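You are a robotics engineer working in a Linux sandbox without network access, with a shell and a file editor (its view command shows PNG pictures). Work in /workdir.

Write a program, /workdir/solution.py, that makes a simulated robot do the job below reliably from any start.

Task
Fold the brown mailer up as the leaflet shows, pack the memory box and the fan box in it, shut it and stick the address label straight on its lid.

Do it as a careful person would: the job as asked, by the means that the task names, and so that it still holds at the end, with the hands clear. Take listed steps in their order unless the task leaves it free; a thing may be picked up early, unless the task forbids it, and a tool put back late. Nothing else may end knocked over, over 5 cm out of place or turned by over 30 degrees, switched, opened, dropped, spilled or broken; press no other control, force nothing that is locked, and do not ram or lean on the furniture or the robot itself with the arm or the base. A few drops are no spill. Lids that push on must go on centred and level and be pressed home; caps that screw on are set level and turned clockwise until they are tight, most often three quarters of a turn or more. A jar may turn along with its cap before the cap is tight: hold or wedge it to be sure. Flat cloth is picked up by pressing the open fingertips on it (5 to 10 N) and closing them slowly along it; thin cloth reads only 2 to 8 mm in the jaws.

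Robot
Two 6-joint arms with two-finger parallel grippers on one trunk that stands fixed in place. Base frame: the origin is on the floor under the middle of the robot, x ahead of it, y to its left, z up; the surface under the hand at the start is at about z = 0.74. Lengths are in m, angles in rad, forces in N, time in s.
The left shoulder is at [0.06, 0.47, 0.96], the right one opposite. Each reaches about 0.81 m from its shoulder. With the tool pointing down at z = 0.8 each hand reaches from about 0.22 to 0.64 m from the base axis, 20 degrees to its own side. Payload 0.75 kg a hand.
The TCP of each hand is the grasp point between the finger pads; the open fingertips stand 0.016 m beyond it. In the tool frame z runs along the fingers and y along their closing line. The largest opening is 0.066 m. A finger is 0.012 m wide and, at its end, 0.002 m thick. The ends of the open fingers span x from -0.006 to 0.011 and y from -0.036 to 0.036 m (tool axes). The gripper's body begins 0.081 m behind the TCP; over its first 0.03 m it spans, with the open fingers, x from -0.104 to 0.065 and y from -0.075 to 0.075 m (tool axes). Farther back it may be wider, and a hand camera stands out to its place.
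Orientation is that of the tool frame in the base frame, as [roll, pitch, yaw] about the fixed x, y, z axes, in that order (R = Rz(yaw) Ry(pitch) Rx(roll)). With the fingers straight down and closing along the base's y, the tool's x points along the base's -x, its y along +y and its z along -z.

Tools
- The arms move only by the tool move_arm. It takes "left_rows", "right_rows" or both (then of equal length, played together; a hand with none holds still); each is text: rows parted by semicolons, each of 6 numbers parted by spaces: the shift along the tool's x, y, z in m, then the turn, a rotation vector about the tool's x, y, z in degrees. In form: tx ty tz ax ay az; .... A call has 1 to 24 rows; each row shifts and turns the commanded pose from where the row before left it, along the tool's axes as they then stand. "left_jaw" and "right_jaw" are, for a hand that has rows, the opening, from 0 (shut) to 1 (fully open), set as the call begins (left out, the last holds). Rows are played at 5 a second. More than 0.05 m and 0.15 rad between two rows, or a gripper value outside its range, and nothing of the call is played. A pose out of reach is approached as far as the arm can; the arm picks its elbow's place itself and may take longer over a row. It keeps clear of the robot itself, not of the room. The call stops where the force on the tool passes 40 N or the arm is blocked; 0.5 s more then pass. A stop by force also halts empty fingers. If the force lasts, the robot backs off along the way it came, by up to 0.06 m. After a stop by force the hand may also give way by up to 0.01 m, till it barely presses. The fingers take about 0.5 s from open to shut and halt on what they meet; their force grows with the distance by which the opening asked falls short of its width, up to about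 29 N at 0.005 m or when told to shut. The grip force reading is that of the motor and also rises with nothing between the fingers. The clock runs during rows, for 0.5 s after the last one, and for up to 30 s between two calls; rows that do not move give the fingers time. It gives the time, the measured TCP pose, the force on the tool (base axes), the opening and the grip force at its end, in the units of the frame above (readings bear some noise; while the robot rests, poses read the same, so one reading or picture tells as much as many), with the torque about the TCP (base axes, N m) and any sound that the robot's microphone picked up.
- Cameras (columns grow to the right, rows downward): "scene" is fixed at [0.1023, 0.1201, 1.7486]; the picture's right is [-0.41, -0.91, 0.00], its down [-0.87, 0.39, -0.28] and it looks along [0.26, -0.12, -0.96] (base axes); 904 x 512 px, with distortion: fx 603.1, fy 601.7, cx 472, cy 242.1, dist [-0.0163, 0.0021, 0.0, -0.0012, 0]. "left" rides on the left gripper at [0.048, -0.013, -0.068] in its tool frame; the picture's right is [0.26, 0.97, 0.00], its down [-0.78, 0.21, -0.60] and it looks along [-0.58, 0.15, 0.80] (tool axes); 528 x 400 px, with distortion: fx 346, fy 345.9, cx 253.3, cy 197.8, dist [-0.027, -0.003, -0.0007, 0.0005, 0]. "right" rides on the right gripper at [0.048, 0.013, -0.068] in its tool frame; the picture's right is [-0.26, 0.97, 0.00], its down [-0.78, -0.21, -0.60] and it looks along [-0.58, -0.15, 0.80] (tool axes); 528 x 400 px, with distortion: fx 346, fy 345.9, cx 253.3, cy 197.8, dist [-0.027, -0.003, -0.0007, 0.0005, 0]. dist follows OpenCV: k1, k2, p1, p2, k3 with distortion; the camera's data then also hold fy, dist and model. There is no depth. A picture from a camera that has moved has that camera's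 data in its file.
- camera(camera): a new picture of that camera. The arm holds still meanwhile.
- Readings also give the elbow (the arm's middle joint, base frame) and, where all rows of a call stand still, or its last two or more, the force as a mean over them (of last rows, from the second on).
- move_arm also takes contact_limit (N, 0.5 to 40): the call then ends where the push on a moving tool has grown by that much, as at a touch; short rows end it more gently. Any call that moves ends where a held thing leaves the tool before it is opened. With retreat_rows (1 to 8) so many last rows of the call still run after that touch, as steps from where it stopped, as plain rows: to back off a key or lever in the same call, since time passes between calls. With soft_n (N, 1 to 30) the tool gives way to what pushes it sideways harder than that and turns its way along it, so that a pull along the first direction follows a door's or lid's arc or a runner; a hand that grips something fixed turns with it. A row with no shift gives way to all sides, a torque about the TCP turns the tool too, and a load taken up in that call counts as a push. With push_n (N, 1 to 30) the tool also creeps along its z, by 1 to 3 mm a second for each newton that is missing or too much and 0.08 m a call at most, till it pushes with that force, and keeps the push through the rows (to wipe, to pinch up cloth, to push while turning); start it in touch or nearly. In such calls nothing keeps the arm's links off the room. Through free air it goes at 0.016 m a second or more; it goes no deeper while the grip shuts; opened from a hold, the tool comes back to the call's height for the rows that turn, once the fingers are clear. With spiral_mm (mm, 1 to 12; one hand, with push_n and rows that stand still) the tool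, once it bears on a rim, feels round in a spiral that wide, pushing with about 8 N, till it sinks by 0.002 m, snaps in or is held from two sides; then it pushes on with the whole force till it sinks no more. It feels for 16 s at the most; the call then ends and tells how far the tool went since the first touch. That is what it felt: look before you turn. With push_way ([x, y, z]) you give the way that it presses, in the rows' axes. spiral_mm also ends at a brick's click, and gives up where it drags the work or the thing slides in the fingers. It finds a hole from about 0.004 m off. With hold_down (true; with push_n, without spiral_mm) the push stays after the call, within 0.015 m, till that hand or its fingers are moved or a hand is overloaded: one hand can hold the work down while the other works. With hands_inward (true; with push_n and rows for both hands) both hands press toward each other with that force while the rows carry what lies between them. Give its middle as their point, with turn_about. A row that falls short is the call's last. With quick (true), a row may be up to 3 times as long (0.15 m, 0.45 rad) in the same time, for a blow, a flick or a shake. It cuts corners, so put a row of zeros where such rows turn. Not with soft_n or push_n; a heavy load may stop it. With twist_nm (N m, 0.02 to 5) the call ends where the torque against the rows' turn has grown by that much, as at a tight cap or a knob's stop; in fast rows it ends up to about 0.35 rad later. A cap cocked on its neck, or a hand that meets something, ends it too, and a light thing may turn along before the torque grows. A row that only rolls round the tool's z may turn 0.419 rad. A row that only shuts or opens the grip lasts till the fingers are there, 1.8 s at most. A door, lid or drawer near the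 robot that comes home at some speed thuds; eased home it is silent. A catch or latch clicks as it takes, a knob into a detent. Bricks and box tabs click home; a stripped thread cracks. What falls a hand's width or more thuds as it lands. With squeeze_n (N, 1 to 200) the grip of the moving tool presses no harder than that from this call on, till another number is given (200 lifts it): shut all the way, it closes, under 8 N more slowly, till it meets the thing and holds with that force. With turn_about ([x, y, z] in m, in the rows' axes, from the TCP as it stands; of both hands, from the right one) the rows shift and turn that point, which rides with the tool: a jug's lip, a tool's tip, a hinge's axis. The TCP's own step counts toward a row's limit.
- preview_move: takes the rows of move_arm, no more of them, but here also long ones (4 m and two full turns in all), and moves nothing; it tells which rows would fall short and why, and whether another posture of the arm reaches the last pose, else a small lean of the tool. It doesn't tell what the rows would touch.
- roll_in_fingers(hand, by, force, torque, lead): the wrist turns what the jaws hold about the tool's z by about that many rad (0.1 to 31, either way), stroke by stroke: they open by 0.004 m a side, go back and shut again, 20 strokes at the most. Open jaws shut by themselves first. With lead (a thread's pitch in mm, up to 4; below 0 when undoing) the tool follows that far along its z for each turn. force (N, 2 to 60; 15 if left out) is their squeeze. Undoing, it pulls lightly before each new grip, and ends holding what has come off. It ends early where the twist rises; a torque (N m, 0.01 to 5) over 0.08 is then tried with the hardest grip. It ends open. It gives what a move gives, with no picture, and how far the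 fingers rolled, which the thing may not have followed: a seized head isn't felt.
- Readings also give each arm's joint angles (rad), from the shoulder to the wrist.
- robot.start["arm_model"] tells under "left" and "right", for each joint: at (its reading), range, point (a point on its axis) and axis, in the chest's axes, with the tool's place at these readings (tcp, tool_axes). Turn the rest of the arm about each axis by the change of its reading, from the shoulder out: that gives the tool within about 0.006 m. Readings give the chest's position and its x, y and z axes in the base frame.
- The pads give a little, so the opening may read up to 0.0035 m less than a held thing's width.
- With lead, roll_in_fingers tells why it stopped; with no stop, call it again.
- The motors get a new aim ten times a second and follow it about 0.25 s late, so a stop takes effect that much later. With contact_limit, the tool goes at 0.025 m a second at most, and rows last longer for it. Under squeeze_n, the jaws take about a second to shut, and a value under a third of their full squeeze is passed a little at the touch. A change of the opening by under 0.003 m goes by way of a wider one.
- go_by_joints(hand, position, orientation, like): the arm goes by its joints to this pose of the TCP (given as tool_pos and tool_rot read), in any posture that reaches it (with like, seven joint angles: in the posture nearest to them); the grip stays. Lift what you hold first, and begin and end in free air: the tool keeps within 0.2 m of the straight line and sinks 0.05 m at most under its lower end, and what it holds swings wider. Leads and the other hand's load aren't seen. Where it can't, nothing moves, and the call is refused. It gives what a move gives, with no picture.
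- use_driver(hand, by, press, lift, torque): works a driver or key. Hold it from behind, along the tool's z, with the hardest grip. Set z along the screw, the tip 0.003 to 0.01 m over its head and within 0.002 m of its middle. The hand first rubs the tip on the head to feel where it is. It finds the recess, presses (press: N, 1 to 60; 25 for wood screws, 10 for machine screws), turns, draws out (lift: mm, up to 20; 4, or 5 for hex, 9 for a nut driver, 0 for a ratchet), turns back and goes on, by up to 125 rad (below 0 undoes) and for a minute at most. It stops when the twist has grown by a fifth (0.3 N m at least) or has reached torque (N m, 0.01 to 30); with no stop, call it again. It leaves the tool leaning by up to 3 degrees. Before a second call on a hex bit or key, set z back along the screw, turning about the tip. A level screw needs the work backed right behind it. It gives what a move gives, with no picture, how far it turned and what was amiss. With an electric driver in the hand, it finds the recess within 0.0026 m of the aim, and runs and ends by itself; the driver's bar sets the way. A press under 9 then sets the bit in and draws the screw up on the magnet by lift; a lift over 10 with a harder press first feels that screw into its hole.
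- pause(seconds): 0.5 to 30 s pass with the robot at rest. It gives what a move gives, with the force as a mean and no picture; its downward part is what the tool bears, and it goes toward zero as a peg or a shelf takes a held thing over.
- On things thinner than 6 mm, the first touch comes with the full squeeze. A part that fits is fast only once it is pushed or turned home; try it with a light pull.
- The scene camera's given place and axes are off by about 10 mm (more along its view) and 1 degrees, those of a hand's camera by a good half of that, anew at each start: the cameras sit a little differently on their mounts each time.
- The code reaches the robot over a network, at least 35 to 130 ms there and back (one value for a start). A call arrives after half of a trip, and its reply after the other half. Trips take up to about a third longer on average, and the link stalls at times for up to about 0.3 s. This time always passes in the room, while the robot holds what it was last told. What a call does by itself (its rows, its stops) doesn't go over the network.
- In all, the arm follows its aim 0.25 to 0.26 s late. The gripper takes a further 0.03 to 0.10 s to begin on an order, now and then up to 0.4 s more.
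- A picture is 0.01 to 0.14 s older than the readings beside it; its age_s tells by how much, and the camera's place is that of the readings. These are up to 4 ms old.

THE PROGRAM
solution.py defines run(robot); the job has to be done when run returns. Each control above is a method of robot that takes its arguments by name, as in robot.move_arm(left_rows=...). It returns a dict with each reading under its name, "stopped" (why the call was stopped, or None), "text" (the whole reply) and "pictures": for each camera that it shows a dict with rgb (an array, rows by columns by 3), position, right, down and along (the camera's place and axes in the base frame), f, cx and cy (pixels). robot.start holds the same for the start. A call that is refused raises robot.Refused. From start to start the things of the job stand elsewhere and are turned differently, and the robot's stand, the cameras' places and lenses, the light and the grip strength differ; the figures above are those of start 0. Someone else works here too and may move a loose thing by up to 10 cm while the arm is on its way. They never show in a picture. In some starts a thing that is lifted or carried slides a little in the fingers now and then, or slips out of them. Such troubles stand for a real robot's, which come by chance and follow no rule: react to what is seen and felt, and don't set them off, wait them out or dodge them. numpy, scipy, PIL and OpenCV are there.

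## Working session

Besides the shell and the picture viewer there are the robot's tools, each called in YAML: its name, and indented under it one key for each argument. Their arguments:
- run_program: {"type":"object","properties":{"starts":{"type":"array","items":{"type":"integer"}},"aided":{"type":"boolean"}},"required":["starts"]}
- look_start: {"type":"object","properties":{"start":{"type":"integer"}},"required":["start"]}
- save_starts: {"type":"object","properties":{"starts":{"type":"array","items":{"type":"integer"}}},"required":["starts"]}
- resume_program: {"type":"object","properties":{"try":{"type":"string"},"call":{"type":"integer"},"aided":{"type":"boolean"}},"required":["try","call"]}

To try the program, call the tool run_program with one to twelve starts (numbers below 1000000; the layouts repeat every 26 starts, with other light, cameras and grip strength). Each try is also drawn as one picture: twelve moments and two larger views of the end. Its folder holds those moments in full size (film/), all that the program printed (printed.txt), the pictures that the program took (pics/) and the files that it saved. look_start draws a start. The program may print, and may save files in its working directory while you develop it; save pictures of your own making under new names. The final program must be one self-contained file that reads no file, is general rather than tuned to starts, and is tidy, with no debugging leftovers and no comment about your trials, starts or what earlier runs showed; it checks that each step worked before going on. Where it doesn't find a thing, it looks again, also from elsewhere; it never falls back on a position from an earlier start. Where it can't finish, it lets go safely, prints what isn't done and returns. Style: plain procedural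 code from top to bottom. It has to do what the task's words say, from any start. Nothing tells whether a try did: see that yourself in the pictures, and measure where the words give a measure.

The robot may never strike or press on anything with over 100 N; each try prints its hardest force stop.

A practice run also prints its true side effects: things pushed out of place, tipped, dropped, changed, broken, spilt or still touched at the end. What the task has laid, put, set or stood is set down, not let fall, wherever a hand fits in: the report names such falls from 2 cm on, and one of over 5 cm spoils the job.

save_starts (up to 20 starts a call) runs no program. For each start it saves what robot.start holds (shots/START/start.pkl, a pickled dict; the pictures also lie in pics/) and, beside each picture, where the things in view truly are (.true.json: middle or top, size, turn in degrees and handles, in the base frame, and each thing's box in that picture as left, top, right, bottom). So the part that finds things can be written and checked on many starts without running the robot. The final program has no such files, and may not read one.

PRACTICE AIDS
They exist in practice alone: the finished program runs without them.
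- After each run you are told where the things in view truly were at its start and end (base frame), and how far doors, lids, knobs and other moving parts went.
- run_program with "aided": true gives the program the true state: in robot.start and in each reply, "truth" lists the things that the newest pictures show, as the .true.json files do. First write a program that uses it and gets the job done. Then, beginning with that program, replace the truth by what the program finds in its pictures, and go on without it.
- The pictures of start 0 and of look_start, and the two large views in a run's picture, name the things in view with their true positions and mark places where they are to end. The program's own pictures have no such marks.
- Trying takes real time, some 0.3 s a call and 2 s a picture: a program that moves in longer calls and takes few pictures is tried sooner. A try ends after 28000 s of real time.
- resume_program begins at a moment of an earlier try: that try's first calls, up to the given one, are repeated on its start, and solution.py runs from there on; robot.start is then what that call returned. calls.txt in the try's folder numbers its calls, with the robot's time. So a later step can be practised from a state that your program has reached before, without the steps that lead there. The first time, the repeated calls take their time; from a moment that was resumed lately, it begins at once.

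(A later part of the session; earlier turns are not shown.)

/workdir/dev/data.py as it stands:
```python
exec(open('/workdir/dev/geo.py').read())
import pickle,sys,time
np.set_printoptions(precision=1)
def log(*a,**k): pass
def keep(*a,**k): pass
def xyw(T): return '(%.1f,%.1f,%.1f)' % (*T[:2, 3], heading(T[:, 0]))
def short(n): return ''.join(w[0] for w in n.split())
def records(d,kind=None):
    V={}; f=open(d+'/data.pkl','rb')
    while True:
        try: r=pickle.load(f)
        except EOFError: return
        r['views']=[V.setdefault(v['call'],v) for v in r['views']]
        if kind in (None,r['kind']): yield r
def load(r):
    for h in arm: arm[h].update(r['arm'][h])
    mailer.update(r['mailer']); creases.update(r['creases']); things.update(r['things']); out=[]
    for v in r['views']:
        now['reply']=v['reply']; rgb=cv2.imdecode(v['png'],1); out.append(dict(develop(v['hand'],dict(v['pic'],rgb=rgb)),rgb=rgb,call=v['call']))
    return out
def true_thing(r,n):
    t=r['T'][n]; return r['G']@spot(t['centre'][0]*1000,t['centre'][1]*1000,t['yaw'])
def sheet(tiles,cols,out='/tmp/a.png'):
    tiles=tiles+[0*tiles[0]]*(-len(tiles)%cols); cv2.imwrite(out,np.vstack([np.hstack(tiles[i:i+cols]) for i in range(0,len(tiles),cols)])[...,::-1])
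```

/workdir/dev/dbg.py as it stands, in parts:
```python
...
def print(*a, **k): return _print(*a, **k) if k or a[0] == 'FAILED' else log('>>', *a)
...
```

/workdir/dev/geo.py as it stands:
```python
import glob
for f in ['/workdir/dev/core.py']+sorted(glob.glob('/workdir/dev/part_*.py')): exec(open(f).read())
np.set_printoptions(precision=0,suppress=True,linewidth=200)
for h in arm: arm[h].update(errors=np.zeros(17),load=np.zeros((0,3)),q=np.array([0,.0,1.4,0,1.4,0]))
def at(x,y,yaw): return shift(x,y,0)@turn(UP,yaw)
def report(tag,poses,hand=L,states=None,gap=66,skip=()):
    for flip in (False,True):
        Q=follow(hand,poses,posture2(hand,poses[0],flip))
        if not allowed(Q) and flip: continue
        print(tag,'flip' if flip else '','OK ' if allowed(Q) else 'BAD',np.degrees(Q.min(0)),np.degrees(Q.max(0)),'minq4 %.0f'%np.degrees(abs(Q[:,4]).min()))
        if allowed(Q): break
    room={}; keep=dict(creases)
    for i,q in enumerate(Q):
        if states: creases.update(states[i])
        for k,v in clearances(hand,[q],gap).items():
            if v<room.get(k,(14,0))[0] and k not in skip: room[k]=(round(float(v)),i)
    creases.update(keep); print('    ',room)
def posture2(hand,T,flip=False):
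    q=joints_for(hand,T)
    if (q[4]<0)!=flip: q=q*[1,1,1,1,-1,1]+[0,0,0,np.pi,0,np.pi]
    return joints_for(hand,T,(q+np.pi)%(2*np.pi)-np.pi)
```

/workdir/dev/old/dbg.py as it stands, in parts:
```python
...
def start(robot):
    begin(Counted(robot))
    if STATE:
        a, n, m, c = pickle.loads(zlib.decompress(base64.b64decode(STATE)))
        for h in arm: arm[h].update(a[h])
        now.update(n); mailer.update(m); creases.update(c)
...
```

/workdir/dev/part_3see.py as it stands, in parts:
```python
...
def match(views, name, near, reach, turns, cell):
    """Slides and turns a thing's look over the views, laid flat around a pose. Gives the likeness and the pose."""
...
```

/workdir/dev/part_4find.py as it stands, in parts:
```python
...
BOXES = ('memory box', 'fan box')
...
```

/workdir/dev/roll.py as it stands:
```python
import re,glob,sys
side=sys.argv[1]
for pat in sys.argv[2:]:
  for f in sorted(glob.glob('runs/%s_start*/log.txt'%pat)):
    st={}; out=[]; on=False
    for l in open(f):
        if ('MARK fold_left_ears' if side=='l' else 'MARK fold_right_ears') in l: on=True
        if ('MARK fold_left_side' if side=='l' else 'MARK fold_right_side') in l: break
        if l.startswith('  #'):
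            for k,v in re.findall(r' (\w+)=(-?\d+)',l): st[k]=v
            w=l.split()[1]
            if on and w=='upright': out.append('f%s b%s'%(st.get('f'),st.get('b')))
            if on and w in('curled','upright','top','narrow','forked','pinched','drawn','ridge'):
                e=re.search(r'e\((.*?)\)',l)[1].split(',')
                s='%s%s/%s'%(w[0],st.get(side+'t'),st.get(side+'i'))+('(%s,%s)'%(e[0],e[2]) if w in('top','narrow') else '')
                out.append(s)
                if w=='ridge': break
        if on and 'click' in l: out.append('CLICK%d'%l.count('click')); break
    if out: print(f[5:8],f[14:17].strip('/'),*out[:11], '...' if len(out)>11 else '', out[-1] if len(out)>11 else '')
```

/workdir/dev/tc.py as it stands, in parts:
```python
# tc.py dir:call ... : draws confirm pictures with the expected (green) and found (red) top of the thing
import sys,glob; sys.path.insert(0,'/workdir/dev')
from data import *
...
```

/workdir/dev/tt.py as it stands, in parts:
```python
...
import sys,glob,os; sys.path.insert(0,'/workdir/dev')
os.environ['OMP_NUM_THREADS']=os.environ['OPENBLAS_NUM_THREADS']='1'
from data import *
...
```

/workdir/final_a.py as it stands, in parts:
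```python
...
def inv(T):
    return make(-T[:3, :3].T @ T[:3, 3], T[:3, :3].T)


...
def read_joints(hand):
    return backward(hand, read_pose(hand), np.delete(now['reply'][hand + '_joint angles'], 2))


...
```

```bash
cd /workdir; grep -h " back l" runs/071_start{155,139}/log.txt | cut -c1-150; for d in runs/07[468]_*; do echo -n "${d: -3}:"; grep -A1 " back l" $d/log.txt | grep -o " b=[0-9/]*" | tr -d '\n'; echo -n " draws=$(sed -n '/MARK fold_left_ears/,/MARK fold_left_side/p' $d/log.txt | grep -c drawn) | "; done; echo; sed -n '/#303 deep/,/MARK fold_left_side/p' runs/078_start213/log.txt | cut -c1-120;  sed -n '/ upright l(-/,/MARK fold_left_side/p' runs/078_start202/log.txt | cut -c1-120; python3 dev/roll.py l 078
```

```text
  #258 back l(-49,17,42)e(1,9,6)F(-0,7,10)w0.1 r(207,-5,4)e(4,-3,-5)F(-5,1,18)w66.0 M(1,5,-2)t0 b=142 lbe=-9 lo=0 lt=1 li=28 rbe=-9
  #266 back l(-52,18,39)e(-2,9,3)F(0,5,11)w0.0 r(209,-5,5)e(4,-3,-4)F(-4,1,17)w66.1 b=142 lbe=-10 lo=0 lt=1 li=28 rbe=-10
156: b=141 b=83/82 draws=4 | 157: b=145 b=91/90 draws=3 | 158: b=145 draws=6 | 165: b=144 b=89/88 draws=1 | 166: b=145 b=92/90 draws=4 | 167: b=145 b=91/90 draws=1 | 168: b=145 b=90/89 draws=6 | 177: b=143 b=85/84 draws=1 | 178: b=146 b=92/91 draws=1 | 179: b=145 b=89/88 draws=1 | 180: b=146 b=91/90 draws=1 | 181: b=142 b=85/84 draws=12 | 158: b=146 b=91/90 draws=1 | 168: b=145 b=91/90 draws=1 | 179: b=144 b=85/84 draws=1 | 181: b=144 b=86/85 draws=2 | 183: b=145 b=91/90 draws=1 | 185: b=144 b=86/85 draws=1 | 186: b=145 b=91/90 draws=1 | 187: b=145 b=87/86 draws=1 | 188: b=144 b=86/85 draws=1 | 189: b=145 b=90/89 draws=1 | 190: b=145 b=91/90 draws=1 | 195: b=145 b=91/90 draws=1 | 197: b=146 b=92/91 draws=2 | 202: b=145 b=91/90 draws=3 | 209: b=144 b=90/88 draws=1 | 210: draws=0 | 213: b=140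 b=82/81 draws=3 | 218: b=143 b=85/84 draws=1 | 219: b=145 b=90/89 draws=3 | 220: b=145 b=92/91 draws=1 | 221: b=142 b=84/83 draws=1 | 223: b=146 b=93/92 draws=1 | 228: b=144 b=86/85 draws=1 | 231: b=145 b=89/90 draws=1 | 
  #303 deep l(-114,-39,67)e(-1,-1,0)F(-4,5,-4)w2.5 lfe=86 lo=73 lt=9 li=8
  #304 curled l(-117,-38,66)e(-1,0,1)F(-2,-4,6)w2.9 f=83 lo=69 lt=59
  #308 left l(-129,-62,137)e(1,1,1)F(0,1,-4)w36.6 lfe=83 lo=50 lt=32 li=18
#314 look 0.81 0.9s moved (-0.6,-0.1,-0.0) err (-1.3,0.4,0.5)t0 lo=51 li=19/18 rbe=-14/-1 BAD
  #317 upright l(-98,-1,85)e(9,-1,-1)F(-2,2,-3)w43.9 lfe=90 lo=90 lt=36 li=25
  #318 top l(-97,1,67)e(2,1,3)F(1,1,7)w44.2 lo=86 lt=72 li=43
  #320 closed l(-90,1,69)e(-2,1,3)F(1,-2,6)w17.1 lt=58 li=32
  #322 narrow l(-88,-2,55)e(-0,-2,-5)F(2,5,21)w21.1 lt=78 li=64
  #327 forked l(-76,1,21)e(1,1,0)F(1,1,3)w37.6 li=73
  #329 pinched l(-90,0,22)e(0,0,-1)F(3,-3,4)w8.7 lo=90 lt=69 li=111
  #331 drawn l(-90,1,13)e(1,1,-0)F(1,2,18)w9.1
  #333 pinched l(-89,-0,24)e(1,-0,-0)F(0,-2,1)w8.6
  #335 drawn l(-90,1,20)e(2,1,7)F(2,-7,26)w8.7
  #337 pinched l(-90,-0,24)e(0,-0,-0)F(-2,3,-1)w8.2
  #339 drawn l(-90,1,19)e(2,1,6)F(2,-6,27)w8.1 lt=73 li=107
#347 look 0.83 1.4s moved (-0.8,-0.3,-0.0) err (-1.6,-0.8,0.5)t0 lo=91 li=65 rbe=-14/-1 BAD
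  #354 ridge l(-88,-7,71)e(-1,1,-2)F(-1,2,20)w57.8 lt=78 li=101
  !! 355 {'heard': 'click, click'}
MARK fold_left_side 357 clock 740 cpu 40 pics 48
  #296 upright l(-100,3,87)e(7,3,1)F(-3,6,-3)w44.3 b=86 lfe=89 lbe=89 lo=89 lt=32 li=27
  #297 top l(-98,3,67)e(1,3,3)F(2,0,9)w44.1 lt=70 li=50
  #299 closed l(-89,1,67)e(-1,1,1)F(3,-6,5)w19.0 lt=62 li=40
  #301 narrow l(-88,-1,57)e(-0,-1,-3)F(4,4,21)w20.4 lt=75 li=66
  #306 forked l(-75,2,21)e(2,2,0)F(-0,-1,4)w37.9 lt=80 li=72
  #308 pinched l(-89,1,22)e(1,1,-1)F(2,-4,1)w7.8 lt=68 li=112
  #310 drawn l(-89,1,16)e(2,1,3)F(2,-3,20)w9.2 lt=74 li=106
  #312 pinched l(-89,1,23)e(1,1,-1)F(0,1,0)w8.3
  #314 drawn l(-90,2,19)e(2,2,6)F(2,-3,24)w8.5
  #316 pinched l(-90,1,23)e(0,1,-1)F(-1,3,-0)w8.4
  #318 drawn l(-90,2,22)e(2,2,9)F(3,-9,33)w8.4 lt=77
#326 look 0.81 1.5s moved (-2.5,-0.2,-0.1) err (-2.0,0.1,-0.6)t0 lo=92 li=65 
  !! 332 {'heard': 'click, click'}
  #333 ridge l(-88,-16,70)e(1,3,10)F(1,-3,36)w58.0 lt=89 li=91
MARK fold_left_side 336 clock 686 cpu 38 pics 48
078 197 c54/14 f86 b90 u34/28 t76/47(1,2) n88/55(-2,-4) f96/55 p80/90 d69/108 p80/101 CLICK2  
078 202 c54/12 f83 b86 u32/27 t70/50(1,3) n75/66(-0,-3) f80/72 p68/112 d74/106 p74/106 d74/106 p74/106 ... CLICK2
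078 209 c56/12 f83 b84 u30/25 t74/47(0,3) n87/54(-0,-4) f92/58 p69/111 CLICK2  
078 213 c59/8 f83 b81 u36/25 t72/43(2,3) n78/64(-0,-5) f78/73 p69/111 d69/111 p69/111 d69/111 p69/111 ... r78/101
078 218 c53/14 f82 b84 u29/26 t73/46(1,2) n82/60(-1,-3) f88/60 p69/111 CLICK2  
078 219 c53/14 f83 b89 u34/28 t71/46(2,3) n77/65(-1,-4) f84/65 p69/111 d76/104 p76/104 d76/104 p76/104 ... CLICK2
078 220 c53/14 f83 b91 u29/26 t69/49(2,3) n69/48(-5,4) f85/65 p70/110 CLICK2  
078 221 c55/15 f86 b83 u34/27 t73/49(2,2) n64/28(-7,5) f89/60 p69/111 CLICK2  
078 223 c58/7 f82 b90 u32/24 t75/45(1,4) n82/59(-1,-2) f94/59 p69/111 CLICK2  
078 228 c53/16 f82 b85 u28/26 t69/50(0,2) n71/48(-6,3) f90/60 p69/111 CLICK2  
078 231 c55/11 f83 b90 u34/27 t75/50(0,2) n72/42(-6,4) f91/59 p67/112 CLICK2  
```

```bash
cd /workdir/dev; cat b; cat tc.py; cat > /tmp/g.py <<'E'
import sys,glob,os; sys.path.insert(0,'/workdir/dev')
os.environ['OMP_NUM_THREADS']=os.environ['OPENBLAS_NUM_THREADS']='1'
from data import *
tiles=[]
for d in sorted(glob.glob('/workdir/runs/07[468]_*')):
    out=[]
    for r in records(d,'thing'):
        if r['name'] not in BOXES or r['near'] is None or r['near'][2,3]<40: continue
        views=load(r); turns=np.arange(-6,7,2); P=r['near']
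        a,A=match(views,r['name'],P,(30,4),turns,2); b,B=match(views,r['name'],P,(30,8),turns,2); c,C=match(views,r['name'],P,30,turns,2)
        if a<.2 or b>a+.005 or c>b+.005: out.append('%s %.2f %.2f%s %.2f'%(r['name'][0],a,b,xyw(inv(P)@B).replace('.0',''),c))
        if '231' in d and len(tiles)<2: tiles.append(views[0]['rgb'])
    if out: print(d[-3:],' | '.join(out))
sheet(tiles,2)
import pickle
print(np.sort([pickle.load(open(f,'rb'))[h+'_joint angles'][3] for f in glob.glob('/workdir/shots/*/start.pkl') for h in arm])[:8].round(2).tolist())
E
python3 /tmp/g.py; grep -h -B1 -A6 "ridge" ../runs/074_start{168,181}/log.txt | grep "ridge\|again\|forked\|narrow" | cut -c1-100
```

```text
#!/bin/bash
# b <last step|-> [rundir:mark ...]: builds solution.py for practice
cd /workdir; cat dev/core.py dev/part_*.py dev/dbg.py > solution.py; [ -f dev/extra.py ] && cat dev/extra.py >> solution.py; echo "LAST = '$1'" >> solution.py; shift
python3 - "$@" >> solution.py <<'P'
import sys,glob,base64,zlib,pickle,os
print('STATE = []')
for a in sys.argv[1:]:
    d,m=a.split(':'); f=sorted(glob.glob(f'runs/{d}/state_{m}.pkl'),key=len)[0]; b=open(f,'rb').read(); print('STATE.append(',base64.b64encode(zlib.compress(b)),')')
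    ck=pickle.loads(b)[1]['clock']; rows=[l.split() for l in open(os.path.dirname(f)+'/calls.txt')]; rows=[r for r in rows if r[0].isdigit()]
    print(f,'clock',ck,min([r for r in rows if 'pause' in ' '.join(r)],key=lambda r:abs(float(r[1])-ck))[:3],file=sys.stderr)
P
python3 -c "import ast;ast.parse(open('solution.py').read())"; date +%T
# tc.py dir:call ... : draws confirm pictures with the expected (green) and found (red) top of the thing
import sys,glob; sys.path.insert(0,'/workdir/dev')
from data import *
tiles=[]
for a in sys.argv[1:]:
    d,c=a.split(':')
    for r in records(glob.glob('/workdir/runs/'+d)[0],'thing'):
        if r['calls']!=int(c): continue
        v=load(r)[0]; h,_,P=LOOKS[r['name']]
        im=cv2.undistort(v['rgb'],v['lens'],np.array([-0.027,-0.003,-0.0007,0.0005,0])); im=np.uint8(im*(.6+.4*v['seen'][...,None]))
        for T,col in ((r['near'],(0,255,0)),(r['pose'],(255,0,0))):
            if T is None: continue
            for o,*_ in P[:2]: cv2.polylines(im,[np.int32(16*project(v,inv(camera(v))@T,solid(o,h)))],True,col,1,shift=4)
        tiles.append(im)
sheet(tiles,min(3,len(tiles)))
179 f 0.19 0.19(-2,0,-2) 0.19
  #387 ridge l(-130,-8,58)e(3,1,-0)F(-17,-3,21)w57.3 lbe=85 lo=51 lt=89 li=23
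  #397 again l(-77,0,64)e(-1,0,-0)F(2,-6,1)w66.1 lfe=86 lo=74 lt=52 li=54
  #400 narrow l(-84,1,47)e(1,1,1)F(-0,1,4)w19.3 lfe=90 lbe=89 lo=89 lt=67 li=91
  #402 forked l(-76,2,21)e(1,2,0)F(1,1,4)w38.3 li=83
  #361 ridge l(-128,-7,60)e(6,2,2)F(-18,-2,19)w57.6 lo=55 lt=83 li=29 ro=-0
  #371 again l(-78,0,65)e(-2,0,1)F(3,-5,1)w65.9 lfe=85 lbe=86 lo=73 lt=47 li=60
  #374 narrow l(-84,1,46)e(1,1,0)F(-1,-0,2)w19.1 lfe=90 lbe=89 lo=89 lt=64 li=96
  #376 forked l(-75,-1,22)e(2,-1,1)F(-1,-0,3)w37.9 li=90
  #403 ridge l(-128,-8,60)e(5,1,1)F(-18,-1,20)w58.0 lfe=87 lo=52 lt=88 li=23
  #413 again l(-76,1,64)e(-0,1,-0)F(2,-6,1)w66.1 lbe=86 lo=75 lt=52 li=55
  #416 narrow l(-84,0,47)e(1,0,1)F(-1,0,4)w21.5 lbe=89 lo=89 lt=68 li=88
  #418 forked l(-76,1,23)e(1,1,2)F(-0,1,4)w38.2 li=84
  #443 ridge l(-128,-8,60)e(4,1,2)F(-19,-0,20)w58.1 lo=53 lt=88 li=23
  #453 again l(-77,1,66)e(-1,1,2)F(2,-5,2)w66.1 lbe=86 lo=74 lt=52 li=53
  #456 narrow l(-84,1,47)e(1,1,1)F(-2,-1,3)w19.3 lfe=91 lbe=90 lo=90 lt=69 li=90
  #458 forked l(-76,1,23)e(1,1,2)F(-1,2,4)w38.4 li=84Traceback (most recent call last):
  File "/tmp/g.py", line 7, in <module>
    for r in records(d,'thing'):
             ~~~~~~~^^^^^^^^^^^
  File "/workdir/dev/data.py", line 9, in records
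    V={}; f=open(d+'/data.pkl','rb')
            ~~~~^^^^^^^^^^^^^^^^^^^^
FileNotFoundError: [Errno 2] No such file or directory: '/workdir/runs/078_start210/data.pkl'
```

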